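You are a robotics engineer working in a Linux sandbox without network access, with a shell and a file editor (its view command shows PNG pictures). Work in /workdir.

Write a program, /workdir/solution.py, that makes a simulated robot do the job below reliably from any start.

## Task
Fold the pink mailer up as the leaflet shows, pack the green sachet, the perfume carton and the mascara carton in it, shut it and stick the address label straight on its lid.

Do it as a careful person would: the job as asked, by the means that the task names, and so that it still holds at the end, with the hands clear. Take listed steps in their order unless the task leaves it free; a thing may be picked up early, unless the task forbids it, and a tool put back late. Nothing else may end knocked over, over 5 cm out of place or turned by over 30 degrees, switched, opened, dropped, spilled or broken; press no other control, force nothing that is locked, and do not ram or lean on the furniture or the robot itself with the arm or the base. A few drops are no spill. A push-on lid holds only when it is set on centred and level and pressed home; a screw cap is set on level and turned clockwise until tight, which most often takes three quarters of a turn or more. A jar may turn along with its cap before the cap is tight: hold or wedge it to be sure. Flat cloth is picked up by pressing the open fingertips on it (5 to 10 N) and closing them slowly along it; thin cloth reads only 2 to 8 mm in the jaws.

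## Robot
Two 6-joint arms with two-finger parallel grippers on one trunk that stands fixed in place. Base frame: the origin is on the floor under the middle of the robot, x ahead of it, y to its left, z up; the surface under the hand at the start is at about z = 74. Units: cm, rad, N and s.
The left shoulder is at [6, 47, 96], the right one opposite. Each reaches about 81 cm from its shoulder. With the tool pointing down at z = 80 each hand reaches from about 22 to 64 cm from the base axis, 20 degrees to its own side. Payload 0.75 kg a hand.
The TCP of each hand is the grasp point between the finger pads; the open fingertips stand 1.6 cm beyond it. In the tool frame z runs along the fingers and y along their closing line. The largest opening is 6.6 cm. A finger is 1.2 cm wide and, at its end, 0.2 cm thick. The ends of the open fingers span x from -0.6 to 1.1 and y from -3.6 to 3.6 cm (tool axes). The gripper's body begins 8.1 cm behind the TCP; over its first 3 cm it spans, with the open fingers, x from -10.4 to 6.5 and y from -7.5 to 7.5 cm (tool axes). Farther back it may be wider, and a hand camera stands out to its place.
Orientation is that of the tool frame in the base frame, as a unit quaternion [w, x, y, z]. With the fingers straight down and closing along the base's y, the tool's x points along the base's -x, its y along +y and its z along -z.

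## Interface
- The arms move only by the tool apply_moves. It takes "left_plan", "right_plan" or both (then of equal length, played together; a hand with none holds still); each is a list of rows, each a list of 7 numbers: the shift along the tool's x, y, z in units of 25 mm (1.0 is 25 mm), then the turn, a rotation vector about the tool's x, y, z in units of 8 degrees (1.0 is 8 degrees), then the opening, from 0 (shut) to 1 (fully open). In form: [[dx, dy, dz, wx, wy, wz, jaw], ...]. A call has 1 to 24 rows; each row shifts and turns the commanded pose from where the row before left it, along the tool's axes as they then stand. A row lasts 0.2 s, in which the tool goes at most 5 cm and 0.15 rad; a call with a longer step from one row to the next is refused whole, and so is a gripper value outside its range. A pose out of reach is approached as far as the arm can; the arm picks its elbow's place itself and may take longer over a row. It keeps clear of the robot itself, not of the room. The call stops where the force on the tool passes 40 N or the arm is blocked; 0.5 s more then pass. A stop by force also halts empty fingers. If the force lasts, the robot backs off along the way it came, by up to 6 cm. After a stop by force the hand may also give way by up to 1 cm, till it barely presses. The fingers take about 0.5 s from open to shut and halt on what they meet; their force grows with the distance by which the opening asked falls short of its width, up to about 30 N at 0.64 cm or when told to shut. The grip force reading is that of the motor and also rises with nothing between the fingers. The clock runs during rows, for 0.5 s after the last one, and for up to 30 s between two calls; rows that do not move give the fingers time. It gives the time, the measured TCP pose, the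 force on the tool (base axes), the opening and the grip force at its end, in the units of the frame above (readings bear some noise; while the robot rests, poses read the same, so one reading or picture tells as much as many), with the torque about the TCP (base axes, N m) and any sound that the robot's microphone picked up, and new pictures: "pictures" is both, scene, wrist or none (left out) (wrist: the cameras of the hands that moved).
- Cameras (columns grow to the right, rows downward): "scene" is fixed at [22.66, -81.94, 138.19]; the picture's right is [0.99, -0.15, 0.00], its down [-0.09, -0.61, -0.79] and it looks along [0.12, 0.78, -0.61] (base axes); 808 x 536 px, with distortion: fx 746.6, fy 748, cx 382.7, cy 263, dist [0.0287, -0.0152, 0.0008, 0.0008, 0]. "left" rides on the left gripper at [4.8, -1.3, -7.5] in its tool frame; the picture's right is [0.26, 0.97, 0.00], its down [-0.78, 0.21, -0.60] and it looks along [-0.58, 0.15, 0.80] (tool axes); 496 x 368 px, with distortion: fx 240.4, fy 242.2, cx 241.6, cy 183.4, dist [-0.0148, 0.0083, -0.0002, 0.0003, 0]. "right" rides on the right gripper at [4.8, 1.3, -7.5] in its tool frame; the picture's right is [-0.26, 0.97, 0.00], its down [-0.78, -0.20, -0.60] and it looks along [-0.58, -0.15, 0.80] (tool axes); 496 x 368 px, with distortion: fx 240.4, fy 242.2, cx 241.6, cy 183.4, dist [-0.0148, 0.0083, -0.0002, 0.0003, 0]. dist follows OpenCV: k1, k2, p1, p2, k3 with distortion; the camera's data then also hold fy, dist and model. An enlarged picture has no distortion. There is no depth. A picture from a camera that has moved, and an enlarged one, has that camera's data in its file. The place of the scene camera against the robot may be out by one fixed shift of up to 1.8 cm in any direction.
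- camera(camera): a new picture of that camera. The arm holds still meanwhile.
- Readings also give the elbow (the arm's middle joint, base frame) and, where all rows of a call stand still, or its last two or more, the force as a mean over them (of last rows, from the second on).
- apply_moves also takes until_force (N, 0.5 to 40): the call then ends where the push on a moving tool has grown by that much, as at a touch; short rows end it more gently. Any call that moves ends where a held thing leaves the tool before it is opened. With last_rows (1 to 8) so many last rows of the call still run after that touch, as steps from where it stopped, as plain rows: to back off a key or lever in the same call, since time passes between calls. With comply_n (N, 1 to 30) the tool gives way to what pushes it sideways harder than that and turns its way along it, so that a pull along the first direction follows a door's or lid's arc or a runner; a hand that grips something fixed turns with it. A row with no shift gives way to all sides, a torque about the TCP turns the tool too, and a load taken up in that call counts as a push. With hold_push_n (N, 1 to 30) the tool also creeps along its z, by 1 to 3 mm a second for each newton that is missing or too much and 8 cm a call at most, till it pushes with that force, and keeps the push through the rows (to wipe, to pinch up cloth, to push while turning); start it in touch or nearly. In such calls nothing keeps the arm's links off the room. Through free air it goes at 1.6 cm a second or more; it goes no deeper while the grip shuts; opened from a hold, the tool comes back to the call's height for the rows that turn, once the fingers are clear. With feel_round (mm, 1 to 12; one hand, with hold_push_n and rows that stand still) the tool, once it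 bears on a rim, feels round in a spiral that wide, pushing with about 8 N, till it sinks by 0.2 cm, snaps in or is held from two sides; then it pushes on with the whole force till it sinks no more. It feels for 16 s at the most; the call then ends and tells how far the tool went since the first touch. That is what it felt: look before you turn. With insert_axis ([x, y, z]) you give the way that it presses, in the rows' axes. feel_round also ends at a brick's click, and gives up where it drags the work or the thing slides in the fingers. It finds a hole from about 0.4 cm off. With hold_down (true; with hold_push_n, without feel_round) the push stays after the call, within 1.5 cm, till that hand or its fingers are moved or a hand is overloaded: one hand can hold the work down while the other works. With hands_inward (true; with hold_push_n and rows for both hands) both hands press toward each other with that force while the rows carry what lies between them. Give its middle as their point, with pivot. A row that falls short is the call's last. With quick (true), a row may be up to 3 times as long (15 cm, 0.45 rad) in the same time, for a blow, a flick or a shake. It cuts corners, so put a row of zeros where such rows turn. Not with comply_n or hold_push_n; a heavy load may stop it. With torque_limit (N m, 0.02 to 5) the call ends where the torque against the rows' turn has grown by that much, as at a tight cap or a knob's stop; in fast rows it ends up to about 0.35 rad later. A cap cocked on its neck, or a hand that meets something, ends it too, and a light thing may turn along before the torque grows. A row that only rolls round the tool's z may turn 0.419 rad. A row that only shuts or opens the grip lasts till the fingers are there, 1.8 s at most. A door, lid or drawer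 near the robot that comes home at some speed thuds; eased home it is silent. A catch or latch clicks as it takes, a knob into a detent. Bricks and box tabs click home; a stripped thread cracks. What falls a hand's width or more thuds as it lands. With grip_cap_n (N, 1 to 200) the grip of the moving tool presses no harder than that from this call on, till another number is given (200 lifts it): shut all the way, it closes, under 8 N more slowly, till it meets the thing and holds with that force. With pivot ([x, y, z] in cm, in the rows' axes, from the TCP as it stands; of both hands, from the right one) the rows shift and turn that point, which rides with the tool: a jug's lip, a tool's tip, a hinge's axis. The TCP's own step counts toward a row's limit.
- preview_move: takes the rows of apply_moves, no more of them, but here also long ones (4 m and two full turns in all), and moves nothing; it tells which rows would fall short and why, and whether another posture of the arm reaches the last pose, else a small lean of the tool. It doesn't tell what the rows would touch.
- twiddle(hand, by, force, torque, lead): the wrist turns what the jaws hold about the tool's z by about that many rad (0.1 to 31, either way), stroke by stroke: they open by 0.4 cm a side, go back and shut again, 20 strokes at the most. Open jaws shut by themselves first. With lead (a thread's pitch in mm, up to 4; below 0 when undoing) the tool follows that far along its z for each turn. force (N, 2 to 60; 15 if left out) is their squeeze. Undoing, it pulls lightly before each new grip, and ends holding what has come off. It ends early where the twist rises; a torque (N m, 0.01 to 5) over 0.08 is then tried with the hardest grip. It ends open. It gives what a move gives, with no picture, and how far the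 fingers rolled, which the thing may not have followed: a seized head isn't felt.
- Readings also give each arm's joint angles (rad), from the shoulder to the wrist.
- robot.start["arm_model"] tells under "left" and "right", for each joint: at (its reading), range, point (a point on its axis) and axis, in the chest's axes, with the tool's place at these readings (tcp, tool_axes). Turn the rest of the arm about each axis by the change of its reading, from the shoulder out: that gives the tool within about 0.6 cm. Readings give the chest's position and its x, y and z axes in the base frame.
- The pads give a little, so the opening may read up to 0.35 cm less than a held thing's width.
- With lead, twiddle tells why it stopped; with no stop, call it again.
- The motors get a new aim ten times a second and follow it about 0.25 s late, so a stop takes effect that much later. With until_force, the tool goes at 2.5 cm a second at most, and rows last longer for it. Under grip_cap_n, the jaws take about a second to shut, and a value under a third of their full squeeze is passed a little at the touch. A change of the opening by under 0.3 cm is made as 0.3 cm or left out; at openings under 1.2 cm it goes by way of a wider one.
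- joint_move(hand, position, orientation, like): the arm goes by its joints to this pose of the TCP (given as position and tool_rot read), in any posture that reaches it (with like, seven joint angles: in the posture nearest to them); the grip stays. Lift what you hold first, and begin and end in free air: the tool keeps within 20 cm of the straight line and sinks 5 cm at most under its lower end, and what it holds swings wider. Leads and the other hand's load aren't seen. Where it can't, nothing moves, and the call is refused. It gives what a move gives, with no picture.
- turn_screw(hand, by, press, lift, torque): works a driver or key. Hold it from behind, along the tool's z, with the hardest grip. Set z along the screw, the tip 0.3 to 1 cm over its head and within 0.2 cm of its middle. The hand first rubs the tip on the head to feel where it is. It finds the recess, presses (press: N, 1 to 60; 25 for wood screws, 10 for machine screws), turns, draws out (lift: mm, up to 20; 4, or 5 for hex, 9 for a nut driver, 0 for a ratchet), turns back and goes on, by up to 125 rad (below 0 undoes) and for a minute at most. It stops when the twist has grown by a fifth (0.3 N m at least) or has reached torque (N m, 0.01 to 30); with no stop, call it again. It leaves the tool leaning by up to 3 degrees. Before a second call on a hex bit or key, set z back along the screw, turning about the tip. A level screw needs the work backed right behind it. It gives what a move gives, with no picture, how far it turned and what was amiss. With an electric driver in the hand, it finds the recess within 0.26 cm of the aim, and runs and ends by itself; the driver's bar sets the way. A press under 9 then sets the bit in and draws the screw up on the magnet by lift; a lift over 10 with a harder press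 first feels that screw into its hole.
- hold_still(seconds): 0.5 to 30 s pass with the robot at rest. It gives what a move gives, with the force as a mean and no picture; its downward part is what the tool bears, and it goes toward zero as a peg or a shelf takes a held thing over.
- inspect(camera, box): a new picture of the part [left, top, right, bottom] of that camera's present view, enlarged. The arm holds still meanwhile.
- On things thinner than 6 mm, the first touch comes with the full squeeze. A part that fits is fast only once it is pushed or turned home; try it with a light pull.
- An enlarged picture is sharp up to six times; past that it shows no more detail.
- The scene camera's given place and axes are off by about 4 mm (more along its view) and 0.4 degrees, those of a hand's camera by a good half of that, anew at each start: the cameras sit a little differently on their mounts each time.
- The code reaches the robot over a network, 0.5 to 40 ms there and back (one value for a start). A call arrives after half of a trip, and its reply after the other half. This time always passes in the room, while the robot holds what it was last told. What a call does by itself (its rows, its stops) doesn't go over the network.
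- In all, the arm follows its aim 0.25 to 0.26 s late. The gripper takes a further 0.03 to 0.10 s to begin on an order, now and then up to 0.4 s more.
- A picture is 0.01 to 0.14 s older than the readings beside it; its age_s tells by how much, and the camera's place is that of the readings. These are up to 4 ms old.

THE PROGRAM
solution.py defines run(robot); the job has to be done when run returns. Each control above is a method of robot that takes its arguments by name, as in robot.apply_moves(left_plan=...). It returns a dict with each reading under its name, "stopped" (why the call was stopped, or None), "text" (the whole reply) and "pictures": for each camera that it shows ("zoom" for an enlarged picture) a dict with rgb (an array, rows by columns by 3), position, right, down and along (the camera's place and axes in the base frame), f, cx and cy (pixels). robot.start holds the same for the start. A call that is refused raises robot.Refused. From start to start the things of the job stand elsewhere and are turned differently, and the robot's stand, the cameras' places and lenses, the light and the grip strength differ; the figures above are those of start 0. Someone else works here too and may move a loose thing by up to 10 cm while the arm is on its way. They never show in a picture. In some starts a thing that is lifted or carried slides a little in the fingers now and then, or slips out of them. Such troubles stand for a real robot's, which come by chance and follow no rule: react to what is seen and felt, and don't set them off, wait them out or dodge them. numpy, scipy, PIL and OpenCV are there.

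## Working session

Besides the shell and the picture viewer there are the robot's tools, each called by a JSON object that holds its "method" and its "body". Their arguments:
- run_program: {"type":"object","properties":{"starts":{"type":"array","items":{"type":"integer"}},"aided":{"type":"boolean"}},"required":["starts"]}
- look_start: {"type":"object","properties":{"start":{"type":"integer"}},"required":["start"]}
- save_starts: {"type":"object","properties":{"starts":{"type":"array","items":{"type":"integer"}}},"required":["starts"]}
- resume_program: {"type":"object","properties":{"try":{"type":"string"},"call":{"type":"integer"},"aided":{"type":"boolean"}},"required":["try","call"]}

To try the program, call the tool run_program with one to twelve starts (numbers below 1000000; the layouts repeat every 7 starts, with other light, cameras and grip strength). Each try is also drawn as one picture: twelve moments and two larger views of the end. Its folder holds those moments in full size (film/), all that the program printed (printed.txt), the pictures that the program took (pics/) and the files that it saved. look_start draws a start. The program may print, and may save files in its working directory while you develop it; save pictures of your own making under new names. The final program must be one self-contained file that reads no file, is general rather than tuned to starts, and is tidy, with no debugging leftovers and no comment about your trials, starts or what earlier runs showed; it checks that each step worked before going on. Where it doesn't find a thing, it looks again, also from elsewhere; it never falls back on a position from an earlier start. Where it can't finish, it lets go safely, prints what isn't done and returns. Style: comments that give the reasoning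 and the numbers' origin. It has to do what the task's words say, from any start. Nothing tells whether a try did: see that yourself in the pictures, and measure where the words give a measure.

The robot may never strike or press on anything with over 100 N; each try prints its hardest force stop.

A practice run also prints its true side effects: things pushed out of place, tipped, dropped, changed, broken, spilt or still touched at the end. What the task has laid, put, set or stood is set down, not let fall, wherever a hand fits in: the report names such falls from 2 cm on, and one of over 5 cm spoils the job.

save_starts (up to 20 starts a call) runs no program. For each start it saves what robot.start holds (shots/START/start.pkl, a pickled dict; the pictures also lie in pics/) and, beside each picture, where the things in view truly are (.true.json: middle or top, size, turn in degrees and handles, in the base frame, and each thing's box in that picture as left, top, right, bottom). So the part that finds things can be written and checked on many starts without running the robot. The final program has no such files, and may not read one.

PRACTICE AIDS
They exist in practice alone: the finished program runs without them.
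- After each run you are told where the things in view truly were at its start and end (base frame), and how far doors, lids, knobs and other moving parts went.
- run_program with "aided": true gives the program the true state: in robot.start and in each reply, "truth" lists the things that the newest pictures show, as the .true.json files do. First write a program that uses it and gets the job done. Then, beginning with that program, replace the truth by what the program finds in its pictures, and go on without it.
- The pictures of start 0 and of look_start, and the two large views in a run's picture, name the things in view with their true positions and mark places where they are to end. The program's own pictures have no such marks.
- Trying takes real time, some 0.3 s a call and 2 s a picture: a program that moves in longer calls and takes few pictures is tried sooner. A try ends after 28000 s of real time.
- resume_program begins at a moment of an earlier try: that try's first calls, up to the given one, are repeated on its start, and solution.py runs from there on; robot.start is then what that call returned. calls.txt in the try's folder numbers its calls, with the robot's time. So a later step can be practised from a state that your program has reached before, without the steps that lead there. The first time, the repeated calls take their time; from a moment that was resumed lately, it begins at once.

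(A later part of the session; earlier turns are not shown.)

```bash
cd /workdir/dev; cat p3_view.py p4_belief.py
```

```text
PINK = 0.17         # log(R B / G^2) is about 0.33 on the card and 0 or less on table, block and goods


class View:
    """One picture with its camera, and the colour maps that the fitting reads."""

    def __init__(self, picture, hand=None, q=None):
        self.hand, self.q, self.spread = hand, q, SHOT_SPREAD * (1 if hand else 0.2)
        self.rgb = picture["rgb"]
        self.eye = np.array(picture["position"], float)
        self.axes = Rotation.from_matrix(np.array([picture[k] for k in ("right", "down", "along")]).T).as_matrix()
        self.given = self.eye, self.axes
        self.focal = vec(picture["f"], picture.get("fy", picture["f"]))
        self.centre = vec(picture["cx"], picture["cy"])
        self.dist = np.array(picture.get("dist", np.zeros(5)), float)
        smooth = cv2.GaussianBlur(self.rgb.astype(np.float32), (0, 0), 0.7)
        log = np.log(smooth + 8)
        self.colour = np.dstack([log[..., 0] - 2 * log[..., 1] + log[..., 2], log.mean(2)])
        self.pink = cv2.GaussianBlur(self.colour[..., 0], (0, 0), 0.8) > PINK
        # The robot is black. Opening keeps the card's own dark cut edges, which are thin, out of its mask.
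        dark = (smooth.max(2) < 62) | ((smooth.max(2) < 85) & ~self.pink)
        self.robot = cv2.morphologyEx(dark.astype(np.uint8), cv2.MORPH_OPEN, np.ones((7, 7), np.uint8))
        self.pink &= self.robot == 0
        self.evidence = ((2.0 * self.pink - 1) * (self.robot == 0)).astype(np.float32)
        self.maps = np.dstack([self.colour, self.pink, self.robot]).astype(np.float32)

    def project(self, points):
        """Pixels and depths of base-frame points."""
        c = (points - self.eye) @ self.axes
        x = c[..., :2] / np.maximum(c[..., 2:], 0.2)
        r2 = np.minimum((x * x).sum(-1, keepdims=True), 2.0)
        k1, k2, p1, p2 = self.dist[:4]
        x = x * (1 + k1 * r2 + k2 * r2 * r2 + 2 * np.clip(x, -2, 2) @ vec(p2, p1)[:, None]) + vec(p2, p1) * r2
        return x * self.focal + self.centre, c[..., 2]

    def rays(self, pixels):
        K = np.array([[self.focal[0], 0, self.centre[0]], [0, self.focal[1], self.centre[1]], [0, 0, 1]])
        x = cv2.undistortPoints(np.asarray(pixels, float).reshape(-1, 1, 2), K, self.dist).reshape(-1, 2)
        return np.c_[x, np.ones(len(x))] @ self.axes.T

    def on_level(self, pixels, z):
        d = self.rays(pixels)
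        return self.eye + d * ((z - self.eye[2]) / d[:, 2])[:, None]

    def sample(self, pixels, maps=None):
        p = pixels.astype(np.float32)
        return cv2.remap(self.maps if maps is None else maps, p[..., 0], p[..., 1], cv2.INTER_LINEAR, borderMode=cv2.BORDER_REPLICATE)

    def inside(self, pixels, margin=3):
        h, w = self.rgb.shape[:2]
        return (pixels > margin).all(-1) & (pixels < vec(w - 1 - margin, h - 1 - margin)).all(-1)


def rims_seen(view, state, R, t, panels=None):
    """The rim points of the faces turned to the camera: number, place, pixel, picture normal, and how
    many pixels a centimetre's shift along each base axis moves them along that normal."""
    bent = np.abs(np.r_[9, state[6:]]) > 0.45       # a crease that is nearly flat shows no edge
    keep = bent[RIM_CREASE]
    k = np.nonzero(keep if panels is None else keep & panels[RIM_PANEL])[0]
    i = RIM_PANEL[k]
    normal = R[i, :, 2]
    P = np.einsum("nij,nj->ni", R[i], RIM_POINT[k]) + t[i]
    facing = ((view.eye - P) * normal).sum(1)
    P += normal * (np.sign(facing) * HALF)[:, None]
    pixel, depth = view.project(P)
    ok = (depth > 2) & view.inside(pixel) & (np.abs(facing) > 0.1 * norm(view.eye - P, axis=1))
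    ok[ok] = ~hidden(R, t, view.eye, P[ok], i[ok])
    k, i, normal, P, pixel, depth = (x[ok] for x in (k, i, normal, P, pixel, depth))
    out = np.einsum("nij,nj->ni", R[i], RIM_OUT[k])
    plane = np.cross(np.cross(normal, out), P - view.eye)
    plane *= np.sign((plane * out).sum(1))[:, None]
    n = (plane @ view.axes)[:, :2]
    size = norm(n, axis=1)[:, None]
    return k, P, pixel, n / size, plane / size * (view.focal[0] / depth)[:, None]


def find_edges(view, pixel, n, reach):
    """For each rim point the offset along n of the likeliest edge with pink on its inner side (nan: none)."""
    span = int(min(reach.max(), 40)) + 6
    steps = np.arange(-span, span + 1.0)
    line = pixel[:, None] + steps[:, None] * n[:, None]
    across = n[:, None, ::-1] * vec(1, -1)
    seen = sum(view.sample(line + a * across) for a in (-1.5, 0, 1.5)) / 3
    change = seen[:, 2:, :2] - seen[:, :-2, :2]
    strength = np.hypot(np.minimum(change[..., 0], 0) * 1.3, change[..., 1])
    a, b, c = strength[:, 1:-3], strength[:, 2:-2], strength[:, 3:-1]
    steps = steps[3:-3]
    good = (b > a) & (b >= c) & (b > 0.045) & (seen[:, :-6, 2] > 0.6) & (seen[:, 6:, 3] < 0.3)
    good &= (np.abs(steps) < reach[:, None]) & view.inside(line[:, 3:-3])
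    merit = np.where(good, np.minimum(b, 0.15) * np.exp(-1.5 * (steps / reach[:, None]) ** 2), 0)
    rows, best = np.arange(len(pixel)), merit.argmax(1)
    a, b, c = a[rows, best], b[rows, best], c[rows, best]
    offset = steps[best] + 0.5 * (a - c) / np.minimum(a - 2 * b + c, -1e-6)
    return np.where(merit[rows, best] > 0, offset, np.nan), seen[:, span, 3] > 0.3


# What is estimated: the mailer's state, the scene camera's offset, and for each arm six joint
# offsets, its mount on the stand and its camera's mount on the gripper.
BOX, SCENE = slice(0, 22), slice(22, 28)
ARM = {"left": slice(28, 46), "right": slice(46, 64)}
SIZE = 64
ARM_SPREAD = np.r_[rad([1.0, 0.4, 0.4, 3, 3, 3]), 0.7, 0.4, 0.3, rad([0.35, 0.35, 0.1]), [0.2] * 3, rad([0.15] * 3)]
SCENE_SPREAD = np.r_[[1.2] * 3, rad([0.4] * 3)]
SHOT_SPREAD = np.r_[[0.06] * 3, rad([0.12] * 3)]    # noise of the readings that place one picture
# Outline of the left hand's open fingertips as its camera sees them (the right hand's is its mirror image).
FINGER_OUTLINE = np.array([[[1.38, 4.27, -0.97], [0.83, 3.22, 1.65], [-0.19, 3.22, 1.65], [-0.78, 3.24, -0.97]],
                           [[-1.06, -3.58, -0.97], [-0.2, -3.35, 1.65], [0.86, -3.36, 1.65], [1.38, -4.47, -0.97]]])


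def true_chain(hand, q, x):
    """chain() with the arm's estimated errors."""
    e = x[ARM[hand]]
    p, R, points, axes = chain(hand, q + e[:6])
    B, S = rotv(e[9:12]), SHOULDER[hand]
    return S + e[6:9] + B @ (p - S), B @ R, S + e[6:9] + (points - S) @ B.T, axes @ B.T


def aim(view, x, jitter=np.zeros(6)):
    """Put the view's camera where the estimate x has it; gives how its shift and turn depend on x."""
    J = np.zeros((6, SIZE))
    if view.hand is None:
        eye, axes = view.given[0] + x[SCENE][:3], rotv(x[SCENE][3:]) @ view.given[1]
        J[:, SCENE] = np.eye(6)
    else:
        p0, R0 = chain(view.hand, view.q)[:2]
        p, R, points, spin = true_chain(view.hand, view.q, x)
        mount = x[ARM[view.hand]][12:]
        eye = p + R @ ((view.given[0] - p0) @ R0 + mount[:3])
        axes = R @ rotv(mount[3:]) @ R0.T @ view.given[1]
        I, O = np.eye(3), np.zeros((3, 3))
        J[:, ARM[view.hand]] = np.block([[np.cross(spin, eye - points).T, I, np.cross(I, eye - points[0]).T, R, O],
                                         [spin.T, O, I, O, R]])
    view.eye, view.axes = eye + jitter[:3], rotv(jitter[3:]) @ axes
    return J


def solve_robustly(J, r, sigma, tolerance, info, pull):
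    """A least-squares step that heeds the prior (info, pull) and discounts residuals beyond the tolerance."""
    step = np.zeros(len(pull))
    for _ in range(4):
        w = 1 / (sigma ** 2 * (1 + ((r - J @ step) / tolerance) ** 2) ** 2)
        H = J.T @ (J * w[:, None]) + info
        step = np.linalg.solve(H, J.T @ (w * r) + info @ pull)
    return step, H


class Belief:
    """Mean and covariance of all that is estimated, updated from the card's edges in the pictures."""

    def __init__(self):
        self.x = np.zeros(SIZE)
        flat = np.r_[10, 10, 1, 0.01, 1e-4, 1e-4, [1e-3] * 16]
        self.cov = np.diag(np.r_[flat, SCENE_SPREAD, ARM_SPREAD, ARM_SPREAD] ** 2)

    def measure(self, row, surprise, sigma):
        """Kalman update from one number whose dependence on the estimate is row."""
        gain = self.cov @ row / (row @ self.cov @ row + sigma ** 2)
        self.x, self.cov = self.x + gain * surprise, self.cov - np.outer(gain, row @ self.cov)

    def sight_fingers(self, view):
        """The open fingertips show how the camera sits on the gripper."""
        a, b = FINGER_OUTLINE[:, :-1].reshape(-1, 1, 3), FINGER_OUTLINE[:, 1:].reshape(-1, 1, 3)
        mirror = vec(1, SIDE[view.hand], 1)
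        points = (a + (b - a) * np.linspace(0.2, 0.8, 6)[:, None]).reshape(-1, 3) * mirror
        along = np.repeat((b - a)[:, 0], 6, 0) * mirror
        grey = cv2.GaussianBlur(view.rgb.astype(np.float32).mean(2), (0, 0), 1.0)
        info, x = np.linalg.inv(self.cov), self.x.copy()
        mount = slice(ARM[view.hand].stop - 6, ARM[view.hand].stop)
        for reach in (16, 10, 5, 3):
            aim(view, x)
            p, R = true_chain(view.hand, view.q, x)[:2]
            P = p + points @ R.T
            pixel, depth = view.project(P)
            plane = np.cross(P - view.eye, along @ R.T) * SIDE[view.hand]
            n = (plane @ view.axes)[:, :2]
            size = norm(n, axis=1)[:, None]
            g = plane / size * (view.focal[0] / depth)[:, None]
            steps = np.arange(-reach, reach + 0.1, 0.25)
            seen = view.sample(pixel[:, None] + steps[:, None] * (n / size)[:, None], grey)
            rise = seen[:, 8:] - seen[:, :-8]
            ok = rise.max(1) > 12
            J = np.zeros((ok.sum(), SIZE))
            J[:, mount] = -np.c_[g @ R, np.cross(P - view.eye, g) @ R][ok]
            step, H = solve_robustly(J, steps[4:-4][rise.argmax(1)][ok], 2.0, reach, info, self.x - x)
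            x += step
        self.x, self.cov = x, np.linalg.inv(H)

    def fit(self, views, guess=None, jitters=None, reaches=(0.8, 0.6, 0.4, 0.3, 0.2, 0.2)):
        """Gauss-Newton on the rims from the guess on; reaches (cm) is how far each round looks for an edge."""
        total = SIZE + 6 * len(views)
        info = np.diag(np.r_[np.zeros(SIZE), np.concatenate([v.spread for v in views]) ** -2.0])
        info[:SIZE, :SIZE] = np.linalg.inv(self.cov)
        prior = np.r_[self.x, np.zeros(total - SIZE)]
        x = prior.copy()
        if guess is not None:
            x[:SIZE] = guess
        if jitters is not None:
            x[SIZE:] = np.ravel(jitters)
        for reach in reaches:
            R, t = placed(x[BOX])
            spin, pivot = np.einsum("nij,nj->ni", R, AXIS)[1:], (np.einsum("nij,nj->ni", R, HINGE) + t)[1:]
            rows = []
            for number, view in enumerate(views):
                own = slice(SIZE + 6 * number, SIZE + 6 * number + 6)
                camera = aim(view, x[:SIZE], x[own])
                k, P, pixel, n, g = rims_seen(view, x[BOX], R, t)
                if len(k) == 0:
                    continue
                scale = view.focal[0] / norm(P - view.eye, axis=1)
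                span = np.clip(reach * scale, 2.5, 30)
                offset = find_edges(view, pixel, n, span)[0]
                ok = ~np.isnan(offset)
                k, P, g, scale, span, offset = (a[ok] for a in (k, P, g, scale, span, offset))
                J = np.zeros((len(k), total))
                J[:, own] = -np.c_[g, np.cross(P - view.eye, g)]
                J[:, :SIZE] = J[:, own] @ camera
                turn = np.cross(P - t[0], g)
                J[:, :6] = np.c_[g[:, :2], turn[:, 2], g[:, 2], turn[:, :2]]
                J[:, 6:22] = (np.cross(P, g) @ spin.T - g @ np.cross(spin, pivot).T) * CARRIES[1:, RIM_PANEL[k]].T
                # Neighbouring points share their errors, so each counts as several times less sure than it is.
                rows.append((J, offset, np.hypot(1.2, 0.08 * scale) * np.where(RIM_CREASE[k] > 0, 2, 1), 0.6 * span))
            if not rows:
                return self.x, self.cov
            step, H = solve_robustly(*(np.concatenate(column) for column in zip(*rows)), info, prior - x)
            x += step
        return x[:SIZE], np.linalg.inv(H)[:SIZE, :SIZE]

    def swivel(self, view, x, limit=9):
        """The turn of a camera that best lays the model's outline on the pink region."""
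        aim(view, x)
        P, _, n = rims_seen(view, x[BOX], *placed(x[BOX]))[1:4]
        evidence = cv2.GaussianBlur(view.evidence, (0, 0), 3)
        start, best = view.axes, (0, np.zeros(3))
        if len(P) > 10:
            for turn in rad(list(product(np.arange(-limit, limit + 1), np.arange(-limit, limit + 1), (-6, -3, 0, 3, 6)))):
                view.axes = start @ rotv(turn)
                pixel = view.project(P)[0]
                inner, outer = view.sample(np.array([pixel - 4 * n, pixel + 4 * n]), evidence)
                best = max(best, ((inner - outer)[view.inside(pixel)].sum(), start @ turn), key=lambda b: b[0])
        return np.r_[0, 0, 0, best[1]]

    def locate_flat(self, views):
        """Place and yaw of the flat blank: its shape is slid over the pink seen on the table's plane."""
        cell = 0.5
        xs, ys = np.arange(-10, 90, cell), np.arange(-55, 55, cell)
        grid = np.dstack([*np.meshgrid(xs, ys), np.full((len(ys), len(xs)), TABLE + 2 * HALF)])
        evidence = 0
        for view in views:
            aim(view, self.x)
            pixel, depth = view.project(grid)
            evidence = evidence + view.sample(pixel, view.evidence) * (view.inside(pixel) & (depth > 2))
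        best = (-np.inf,)
        for yaw in rad(np.arange(-180, 180, 3)):
            shape = np.zeros((129, 129), np.float32)
            for outline in OUTLINE:
                cv2.fillPoly(shape, [np.round(((outline @ rz(yaw).T)[:, :2] / cell + 64) * 16).astype(np.int32)], 1, shift=4)
            _, score, _, (i, j) = cv2.minMaxLoc(cv2.filter2D(evidence.astype(np.float32), -1, shape, borderType=cv2.BORDER_CONSTANT))
            best = max(best, (score, xs[i], ys[j], yaw))
        return best[0] * cell ** 2, vec(*best[1:])
```

```bash
cd /workdir/dev; cat p5_rig.py p6_fold.py
```

```text
class Blocked(Exception):
    """The robot stopped a move before its end."""


# A waypoint in the base frame: the place midway between the fingertips, the tool's axes, the opening,
# the push wanted on the surroundings (N), and the most the tips may travel in a row on the way there.
Way = namedtuple("Way", "tip R jaw push step")


class Rig:
    """Moves the true fingertips along waypoints, through the estimated errors of the arms."""

    def __init__(self, robot):
        self.robot, self.last, self.belief = robot, robot.start, Belief()
        self.command, self.q, self.lag, self.way, self.rows = {}, {}, {}, {}, {}
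        for hand in HANDS:
            self.resync(hand, 1.0)

    def resync(self, hand, jaw):
        """Take the measured pose as the commanded one, as the robot does after a stop."""
        self.command[hand] = read_pose(self.last, hand)
        self.q[hand], self.lag[hand], self.rows[hand] = read_joints(self.last, hand), np.zeros(6), []
        self.way[hand] = Way(*self.pose(hand), jaw, np.zeros(3), 1)

    def pose(self, hand):
        p, R = true_chain(hand, read_joints(self.last, hand), self.belief.x)[:2]
        return p + R @ TIP, R

    def frame(self):
        x, y, yaw = self.belief.x[:3]
        return vec(x, y, TABLE), rz(yaw)

    def folds(self, hand):
        """The fold angles in degrees, those of the side panels being the ones on this hand's side."""
        return {name.replace(hand + " ", ""): deg(self.belief.x[5 + i]) for i, name in enumerate(NAMES) if i}

    def touch(self, hand, height):
        """The shut fingertips bear on something of known height, which corrects the arm's errors."""
        p, R, points, axes = true_chain(hand, read_joints(self.last, hand), self.belief.x)
        tip = p + R @ TIP
        lowest = tip[2] - 0.5 * abs(R[2, 0]) - 0.2 * abs(R[2, 1])
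        row = np.zeros(SIZE)
        row[ARM[hand]][:12] = np.r_[np.cross(axes, tip - points)[:, 2], UP, np.cross(np.eye(3), tip - points[0])[:, 2]]
        self.belief.measure(row, TABLE + height - lowest, 0.2)

    def at(self, hand, place, lean, jaw, finger=0, push=(0, 0, 0), step=4.0, frame=None):
        """A waypoint in the mailer's frame, mirrored so that one description serves both hands.

        place and push are (toward the lid, toward this hand's side, up from the table). lean is
        (azimuth, tilt, roll) as for tool(), the azimuth counted from the lid's direction toward the
        other hand's side. finger 1 or -1 puts that finger's tip at the place; with roll 90, finger 1
        is the lower one."""
        origin, B = frame or self.frame()
        s = SIDE[hand]
        mirror = np.diag([1, s, 1])
        R = B @ mirror @ (tool(*lean) if isinstance(lean, tuple) else lean) @ mirror
        tip = origin + B @ (vec(*place) * (1, s, 1)) - R[:, 1] * s * finger * HALF_OPEN * jaw
        return Way(tip, R, jaw, B @ (vec(*push) * (1, s, 1)), step)

    def motor_angles(self, hand, tip, R):
        """The joint readings at which the true fingertips are at this pose."""
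        e = self.belief.x[ARM[hand]]
        B, S = rotv(e[9:12]), SHOULDER[hand]
        q = joints(hand, S + (tip - R @ TIP - S - e[6:9]) @ B, B.T @ R)
        if q is None:
            raise Blocked(f"the {hand} hand cannot reach {tip.round(1)}")
        q -= e[:6]
        if abs(q[5]) > 2.6 and q[5] * self.q[hand][5] < -5:     # just past the stop: stay there rather than spin round
            q[5] = np.sign(self.q[hand][5]) * WRIST_RANGE
        q[[3, 5]] = np.clip(q[[3, 5]], -WRIST_RANGE, WRIST_RANGE)
        return q

    def add_row(self, hand, tip, R, jaw, push):
        q = self.motor_angles(hand, tip, R)
        # Friction leaves each joint behind its command by LAG, and a push bends it by torque / STIFFNESS.
        self.lag[hand] = np.clip(self.lag[hand] + 2 * (q - self.q[hand]), -LAG, LAG)
        self.q[hand] = q
        points, axes = chain(hand, q)[2:]
        goal = chain(hand, q + self.lag[hand] - SAG + np.cross(axes, (tip - points) / 100) @ push / STIFFNESS)[:2]
        p, A = self.command[hand]
        parts = int(max(norm(goal[0] - p) / 4.9, norm(logr(A.T @ goal[1])) / 0.148)) + 1
        shift, turn = (goal[0] - p) / parts, logr(A.T @ goal[1]) / parts
        for i in range(parts):
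            self.rows[hand].append([*map(float, shift @ A @ rotv(turn * i) / 2.5), *map(float, deg(turn) / 8), float(jaw)])
        self.command[hand] = goal

    def queue(self, hand, path):
        """The tips go in straight lines. The tool turns as the joints would, which keeps the wrist in its range."""
        for b in path:
            a = self.way[hand]
            start, end = self.motor_angles(hand, a.tip, a.R), self.motor_angles(hand, b.tip, b.R)

            def axes(t):
                return true_chain(hand, start + (end - start) * t, self.belief.x)[1]

            turn = max(6 * norm(logr(axes(t / 6).T @ axes((t + 1) / 6))) for t in range(6))
            count = int(max(norm(b.tip - a.tip) / b.step, turn / 0.135, abs(end - start).max() / 0.25, norm(b.push - a.push) / 8) - 1e-6) + 1
            for t in np.arange(1, count + 1) / count:
                tip, jaw, push = (u + (v - u) * t for u, v in ((a.tip, b.tip), (a.jaw, b.jaw), (a.push, b.push)))
                self.add_row(hand, tip, axes(t), np.clip(jaw, 0, 1), push)
            self.way[hand] = b

    def plan(self, ways):
        """Queue {hand: waypoints}; the hands set out together, after all that was queued before."""
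        for hand, path in ways.items():
            self.queue(hand, path)
        self.pause(0)

    def pause(self, rows):
        length = max(map(len, self.rows.values())) + rows
        for hand in HANDS:
            self.rows[hand] += [[0] * 6 + [float(self.way[hand].jaw)]] * (length - len(self.rows[hand]))

    def call(self, name, **arguments):
        reply = getattr(self.robot, name)(**arguments)
        self.last = {**self.last, "pictures": {}, **reply}
        return reply

    def play(self, pictures=None, chunk=24, **options):
        """Send the queued rows. A picture is up to 0.14 s older than its readings, so a still row precedes it."""
        self.pause(1 if pictures else 0)
        rows, self.rows = self.rows, {hand: [] for hand in HANDS}
        count = len(rows["left"])
        for i in range(0, count, chunk):
            if pictures and i + chunk >= count:
                options["pictures"] = pictures
            reply = self.call("apply_moves", **{hand + "_plan": rows[hand][i:i + chunk] for hand in HANDS}, **options)
            if reply["stopped"] or "out of reach" in reply["text"]:
                for hand in HANDS:
                    self.resync(hand, rows[hand][i][6])
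                raise Blocked(reply["stopped"] or "a pose was out of reach")

    def views(self):
        return [View(picture, *((name, read_joints(self.last, name)) if name in HANDS else ()))
                for name, picture in self.last["pictures"].items()]


BENCH = vec(38.5, 1.0, 0.0)     # x, y, yaw at which both arms reach every panel and clear the stand
OTHER = {"left": "right", "right": "left"}
ramp = np.interp


def both(rig, *place, **options):
    return {hand: [rig.at(hand, *place, **options)] for hand in HANDS}


def press(rig, hand, place, lean, force, jaw=0, above=3.0):
    """Waypoints that bring a hand down on the card, to hold it to the table."""
    return [rig.at(hand, (*place, above), lean, jaw), rig.at(hand, (*place, 0.7), lean, jaw, step=2),
            rig.at(hand, (*place, 0.3), lean, jaw, push=(0, 0, -force), step=1)]


def rise(rig, hand, height):
    way = rig.way[hand]
    return [way._replace(tip=way.tip + UP * z, push=np.zeros(3), step=step) for z, step in ((1, 1), (height, 3))]


def swing(hinge, radius, angle, behind=0.0):
    """Distance out and height of a point on a panel raised by angle, or behind its outer face."""
    c, s = np.cos(rad(angle)), np.sin(rad(angle))
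    return hinge + radius * c + behind * s, HALF + radius * s - behind * c


def square_up(rig):
    lean, place = (90, 25, 90), (3, 13)
    start = rig.belief.x[:3].copy()
    rig.plan({hand: press(rig, hand, place, (90 + SIDE[hand] * deg(start[2]), 25, 90), 14) for hand in HANDS})
    steps = int(max(norm((BENCH - start)[:2]), 13 * abs(start[2] - BENCH[2])) / 1.5) + 1
    for t in np.arange(1, steps + 1) / steps:
        x, y, yaw = start + (BENCH - start) * t
        for hand in HANDS:
            way = rig.way[hand]
            tip = rig.at(hand, (*place, 0.3), lean, 0, frame=(vec(x, y, TABLE), rz(yaw))).tip
            drag = 6 * (tip - way.tip) / norm(tip - way.tip)
            rig.queue(hand, [way._replace(tip=tip, push=drag - 14 * UP, step=2)])
    rig.pause(2)
    rig.plan({hand: rise(rig, hand, 5) for hand in HANDS})
    rig.expect_pose(BENCH)
    rig.look()


def hold(rig, hand, place, lean, force=15):
    """Press the card to the table with the shut fingertips, once the hand hovers over the place."""
    rig.plan({hand: press(rig, hand, place, lean, 10)[1:]})
    rig.pause(1)
    rig.play()
    rig.touch(hand, 2 * HALF)
    brace(rig, hand, np.zeros(3), force)


def brace(rig, hand, against, force=15):
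    """The holder pushes back by most of what the other hand pushes; the table's friction takes the rest."""
    rig.queue(hand, [rig.way[hand]._replace(push=-0.75 * against * vec(1, 1, 0) - force * UP)])


def blend(start, goal, t):
    return {**start, **{name: start[name] + (angle - start[name]) * t for name, angle in goal.items()}}


def slope(R, away):
    """The angle by which a panel with these axes has risen from the table, 0 to 360 degrees."""
    return (deg(np.arctan2(R[2] @ away, away @ R @ away)) + 45) % 360 - 45


Edge = namedtuple("Edge", "panel u v lean finger")
FRONT_EDGE = Edge("front", -11.9, 3, tool(0, 5, -90), -1)
WING_EDGE = Edge("wing", 17.6, 13.55, ry(-rad(10)) @ tool(90, 25, 90), 1)
SIDE_EDGE = Edge("inner", 0, 22.33, tool(90, 20, 90), 1)


def over_edge(rig, hand, edge, clear=1.0, above=4.0):
    p = locate(rig.folds(hand), *edge[:3])[0]
    return rig.at(hand, p + clear * AWAY[panel_index("left", edge.panel)] + above * UP, edge.lean, 1, edge.finger)


def pry(rig, hand, edge, goal):
    """One open finger's pad pushes level against a panel's edge and carries it up by friction."""
    folds, away = rig.folds(hand), AWAY[panel_index("left", edge.panel)]
    start, R = locate(folds, *edge[:3])
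    first, last = slope(R, away), slope(locate(blend(folds, goal, 1), *edge[:3])[1], away)
    bite, force = np.clip(start[2] - HALF, 0, 1.7), ramp(first, (2, 5), (13, 11))
    pad = edge.lean[:, 2] @ away / edge.lean[2, 2]

    def at(angle, clear, push, step):
        p = locate(blend(folds, goal, (angle - first) / (last - first)), *edge[:3])[0]
        depth = ramp(angle, (35, 70), (bite, 1.7))
        p += away * (clear - depth * min(pad, np.tan(rad(90 - max(angle, 1))))) - UP * (depth + HALF)
        return rig.at(hand, (*p[:2], max(p[2], 0.05)), edge.lean, 1, edge.finger, push, step)

    down = -3 * UP * (bite < 1.5)
    rig.plan({hand: [over_edge(rig, hand, edge, 0.9, 0.4 - bite)._replace(step=2), at(first, 0.6, down, 1)]})
    angle = first
    while True:
        inward = force * ramp(angle, (0, 3, 6, 20, 30, 45, 90), (0.85, 0.85, 1, 1, 0.85, 0.65, 0.4)) * ramp(angle - first, (0, 30), (ramp(first, (5, 30), (1, 0.2)), 1))
        rig.queue(hand, [at(angle, 0, -inward * away + (down if angle == first else UP * ramp(angle, (10, 20), (1, -1))), 0.4 if angle < 30 else 0.9)])
        brace(rig, OTHER[hand], rig.way[hand].push)
        rig.pause(int(angle == first))
        if angle == last:
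            break
        angle = min(last, angle + np.clip(0.35 * angle, 2.5, 12))
    rig.expect(hand, **goal)
    rig.play(chunk=8)


def sprung(folds):
    """Where creases come to rest after being folded this far."""
    return {name: max(0, 0.55 * (angle - 11)) for name, angle in folds.items()}


def let_go(rig, hand, edge, goal):
    """Ease the panel back to where it will rest, and lift the finger clear."""
    brace(rig, OTHER[hand], np.zeros(3))
    rig.expect(hand, **sprung(goal))
    away = AWAY[panel_index("left", edge.panel)]
    p = locate({**rig.folds(hand), **sprung(goal)}, *edge[:3])[0] + away
    rig.plan({hand: [rig.at(hand, p + z * UP, edge.lean, 1, edge.finger, step=1.5) for z in (0, 3)]})


def lift_edge(rig, hand, edge, goal, spot, lean, enough):
    """Pry until the edge rests at least this high. A finger that slips off leaves a slight set, which
    gives the next try a deeper bite."""
    holder = OTHER[hand]
    for _ in range(4):
        rig.plan({hand: [over_edge(rig, hand, edge)], holder: [rig.at(holder, (*spot, 3), lean, 0)]})
        rig.look()
        if locate(rig.folds(hand), *edge[:3])[0][2] - HALF >= enough:
            return
        hold(rig, holder, spot, lean)
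        pry(rig, hand, edge, goal)
        let_go(rig, hand, edge, goal)
        rig.plan({holder: rise(rig, holder, 2)})
        rig.look()
    raise Blocked(f"the {edge.panel} panel would not lift")


def crease_front(rig):
    lean = (90, 42, 90)
    rig.plan({"left": [rig.at("left", (-6, 6, 10), FRONT_EDGE.lean, 1)], "right": [rig.at("right", (3.5, 9, 6), lean, 0)]})
    lift_edge(rig, "left", FRONT_EDGE, {"front": 33}, (3.5, -3), lean, 0.3)


def crease_wing(rig):
    lean = (80, 40, 90)
    rig.plan({"left": rise(rig, "left", 4) + [rig.at("left", (4, 14, 10), (70, 20, 40), 1)], "right": [rig.at("right", (8, 5, 6), lean, 0)]})
    lift_edge(rig, "left", WING_EDGE, {"wing": 45}, (17, 3), lean, 0.3)


def raise_back(rig):
    hand, holder, low, spot, radius = "left", "right", (10, 45, -90), (-2, -3), 10.8
    u = 5.66 + radius

    def lean(angle):
        bend, skew = ramp(angle, (0, 40, 95), (34, 26, 0)), ramp(angle, (0, 40, 95), (-3, 10, 26))
        return ry(-rad(angle)) @ rx(rad(bend)) @ rz(-rad(skew)) @ tool(90, 90, 270)

    def at(angle, jaw=1, push=None, step=1.8, v=8.2):
        out, z = swing(5.66, radius, angle, HALF)
        if push is None:
            push = (-3 * np.sin(rad(angle)), -2, 3 * np.cos(rad(angle)))
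        return rig.at(hand, (out, v, z), lean(angle), jaw, -1, push=push, step=step)

    rig.plan({hand: [rig.at(hand, (u, 15, 12), (90, 40, 130), 1), rig.at(hand, (u, 16, 9), lean(0), 1, -1),
                     rig.at(hand, (u, 14.5, 0.6), lean(0), 1, -1, step=2)],
              holder: [rig.at(holder, (6, 3, 6), (80, 30, 90), 0), rig.at(holder, (0, 3, 8), (10, 25, -90), 0)] + press(rig, holder, spot, low, 20)})
    rig.plan({hand: [rig.at(hand, (u, v, 0.05), lean(0), 1, -1, push=(0, -inward, -2), step=0.9) for v, inward in ((13.5, 0), (8.4, 3))]})
    rig.pause(1)
    rig.play()
    for angles in ((6, 15, 25, 40), (60, 80, 100, 112)):
        rig.plan({hand: [at(a) for a in angles]})
        rig.expect(hand, back=angles[-1])
        rig.play()
        rig.need("back", angles[-1] - 22)
    rig.plan({hand: [at(112, jaw, v=5.8) for jaw in (1, 0.75, 0.5, 0.25, 0)]})
    rig.pause(2)

    def held(angle, force, step=1.8):
        return at(angle, 0, (0, -0.2 * force, -force), step, 5.8)

    rig.plan({hand: [held(114, 9)]})
    rig.play()
    rig.plan({holder: [rise(rig, holder, 1)[0], rig.at(holder, (-4.5, -1, 2.5), (10, 42, -90), 0), rig.at(holder, (-4.5, 20, 5), (10, 38, -90), 0)]})
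    rig.play()
    for angle, force in ((130, 9), (141, 10)):
        rig.plan({hand: [held(angle, force, 1)]})
        rig.expect(hand, back=angle)
        rig.play()
    rig.call("hold_still", seconds=6)
    rig.plan({hand: [held(angle, force) for angle, force in ((125, 9), (110, 8), (95, 6), (88, 2))]})
    rig.expect(hand, back=84, wing=10)
    rig.play()
    out, z = swing(5.66, radius, 86)
    rig.plan({hand: [rig.at(hand, (out, 5.8, z), lean(86), 0.7)]})
    rig.pause(2)
    rig.plan({hand: [rig.at(hand, (out, 15, z + 5), lean(86), 0.7)]})
    rig.look()


def raise_front(rig):
    hand, holder, spot, lean = "left", "right", (2, 7.6), (85, 43, 90)
    edge = FRONT_EDGE._replace(v=-2.3)
    rig.plan({hand: [rig.at(hand, (-2, 22, 16), (60, 25, 90), 1), rig.at(hand, (-7, 12, 12), edge.lean, 1)],
              holder: [rig.at(holder, (-4, 18, 10), (60, 15, 60), 0), rig.at(holder, (-1, 16, 9), lean, 0)]})
    rig.plan({hand: [over_edge(rig, hand, edge)], holder: [rig.at(holder, (*spot, 3), lean, 0)]})
    rig.look()
    hold(rig, holder, spot, lean)
    pry(rig, hand, edge, {"front": 85})
    rig.need("front", 60)

    def go(angle, force):
        p, R = locate({"front": angle}, "front", -10.2, edge.v, HALF)
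        rig.queue(hand, [rig.at(hand, p, (0, ramp(angle, (90, 130), (5, 15)), -90), ramp(angle, (100, 140), (1, 0.3)), -1, force * R[:, 2], 1.2)])
        brace(rig, holder, rig.way[hand].push)
        rig.pause(0)

    for angle in (100, 115, 130, 140, 148):
        go(angle, 7)
    rig.expect(hand, front=146)
    rig.play()
    rig.call("hold_still", seconds=6)
    for angle, force in ((130, 4), (110, 2), (90, 0), (70, 0)):
        go(angle, force)
    rig.expect(hand, front=82)
    rig.plan({hand: rise(rig, hand, 5), holder: [rig.at(holder, (0, 9, 3), lean, 0)]})
    rig.look()


FLOOR_SPOT, FLOOR_LEAN = (-1, 2.6), (88, 19, 270)


def take_places(rig, hand, way):
    """The other hand goes to hover over the floor, by way of a place beside the box and clear of the lid."""
    holder = OTHER[hand]
    for h, goal in ((hand, way), (holder, rig.at(holder, (*FLOOR_SPOT, 9), FLOOR_LEAN, 0))):
        if norm(logr(rig.way[h].R.T @ goal.R)) > 0.8:
            aside = rig.at(h, (-6, 14, 12), FLOOR_LEAN, 0).tip
            rig.queue(h, [rig.way[h]._replace(tip=aside, push=np.zeros(3), step=4), goal._replace(tip=aside)])
    rig.pause(0)
    rig.plan({hand: [way], holder: [rig.at(holder, (*FLOOR_SPOT, 9), FLOOR_LEAN, 0)]})


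def fold_ear(rig, hand, ear):
    end, jaws, azimuths = (1, (0.6, 0.35, 0.85), (98, 90, 74)) if ear == "back ear" else (-1, (0.6, 0, 0), (82, 82, 92))
    folds = rig.folds(hand)

    def at(angle, radius=4.3, clear=0.0, force=0.0, step=1.5):
        p, R = locate({**folds, ear: angle}, ear, end * 6.8, 8.98 + radius, 0.2 + clear)
        lean = ramp(angle, (20, 100, 150), azimuths) + end * max(0, -angle), 52, 0
        return rig.at(hand, (*p[:2], max(p[2], 1.3)), lean, ramp(angle, (50, 100, 150), jaws), end, force * R[:, 2], step)

    start = folds[ear]
    rig.plan({hand: [way._replace(tip=way.tip + z * UP) for way, z in
                     ((at(start, 6.8, 1.3, step=4), 2.7), (at(start, clear=1.3), 1.5), (at(start, clear=1.3), 0))]})
    rig.play()
    rig.plan({hand: [at(a, force=2) for a in np.linspace(start, 156, 9)]})
    rig.expect(hand, **{ear: 156})
    rig.play(chunk=3)
    rig.call("hold_still", seconds=4)
    rig.plan({hand: [at(a) for a in (130, 100)] + [rig.at(hand, (0, 16, 5), (90, 52, 0), rig.way[hand].jaw, step=3)]})
    rig.expect(hand, **{ear: 85})
    rig.play()


def fold_ears(rig, hand):
    holder = OTHER[hand]
    rig.plan({h: rise(rig, h, 5) for h in HANDS})
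    take_places(rig, hand, rig.at(hand, (0, 16, 6), (90, 52, 0), 0.8))
    rig.plan({holder: [rig.at(holder, (*FLOOR_SPOT, 3), FLOOR_LEAN, 0)]})
    rig.look()
    hold(rig, holder, FLOOR_SPOT, FLOOR_LEAN)
    for ear in ("back ear", "front ear"):
        fold_ear(rig, hand, ear)
        rig.need(hand + " " + ear, 60)
    rig.plan({holder: rise(rig, holder, 3)})
    rig.look()


def roll_side(rig, hand):
    holder = OTHER[hand]
    rig.plan({h: rise(rig, h, 5) for h in HANDS})
    take_places(rig, hand, over_edge(rig, hand, SIDE_EDGE, above=7))
    lift_edge(rig, hand, SIDE_EDGE, {"outer": 10, "top": 45, "inner": 45}, FLOOR_SPOT, FLOOR_LEAN, 3.5)
    folds = rig.folds(hand)

    def at(shape, clear=0.0, force=0.0, step=1.2):
        p, R = locate(shape, "inner", 0, 20.6, HALF + clear)
        over = shape["top"] + shape["inner"]
        tilt = ramp(over, (90, 125, 150, 175), (25, 15, 5, 0))
        jaw = np.clip((9.7 - p[1]) / np.cos(rad(tilt)) / (2 * HALF_OPEN), 0, 1) if over > 100 else ramp(p[1], (7, 15), (1, 0))
        return rig.at(hand, p, (88, tilt, ramp(p[1], (9, 19), (-90, -50))), jaw, 1, force * R[:, 2], step)

    def shape(outer, over):
        return {"outer": outer, "top": over / 2, "inner": over / 2}

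    outside = at(folds, 0.8, step=2)
    sideways = rig.frame()[1][:, 1] * SIDE[hand]
    rig.plan({hand: [rig.way[hand]._replace(tip=rig.at(hand, (-2, 20, 11), FLOOR_LEAN, 0).tip, jaw=0, step=4)]
              + [outside._replace(tip=outside.tip + 2 * sideways + z * UP, step=4) for z in (6, 1)]})
    hold(rig, holder, FLOOR_SPOT, FLOOR_LEAN)
    rig.plan({hand: [outside]})
    middle = shape(max(folds["outer"], 25), max(folds["top"] + folds["inner"], 90))
    path = [(blend(folds, middle, t), 6 * t) for t in (0, 0.33, 0.66, 1)] + [(shape(a, 90), 6) for a in (40, 55, 70, 82, 92)]
    for form, force in path + [(shape(92, 105), 6), (shape(92, 120), 6)]:
        rig.queue(hand, [at(form, force=force)])
        brace(rig, holder, rig.way[hand].push)
        rig.pause(0)
        if form["outer"] in (40, 70, 92): rig.expect(hand, **{k: form[k] for k in ("outer", "top", "inner")}); rig.play()
    rig.plan({holder: rise(rig, holder, 8) + [rig.at(holder, (-3, 14, 11), FLOOR_LEAN, 0)]})
    rig.play("both")
    for over in (135, 150, 165, 178):
        rig.plan({hand: [at(shape(90, over), force=2, step=0.8)]})
        rig.expect(hand, **shape(90, over)); rig.play()
    rig.plan({hand: [rig.at(hand, (0, 8.97, 2), (90, 0, 270), 0)]})
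    rig.pause(3)
    rig.play("both")
    rig.plan({hand: [rig.at(hand, (0, 8.97, 2), (90, 0, 270), 0.6)]})
    rig.pause(2)
    rig.plan({hand: rise(rig, hand, 8)})
    rig.look()
```

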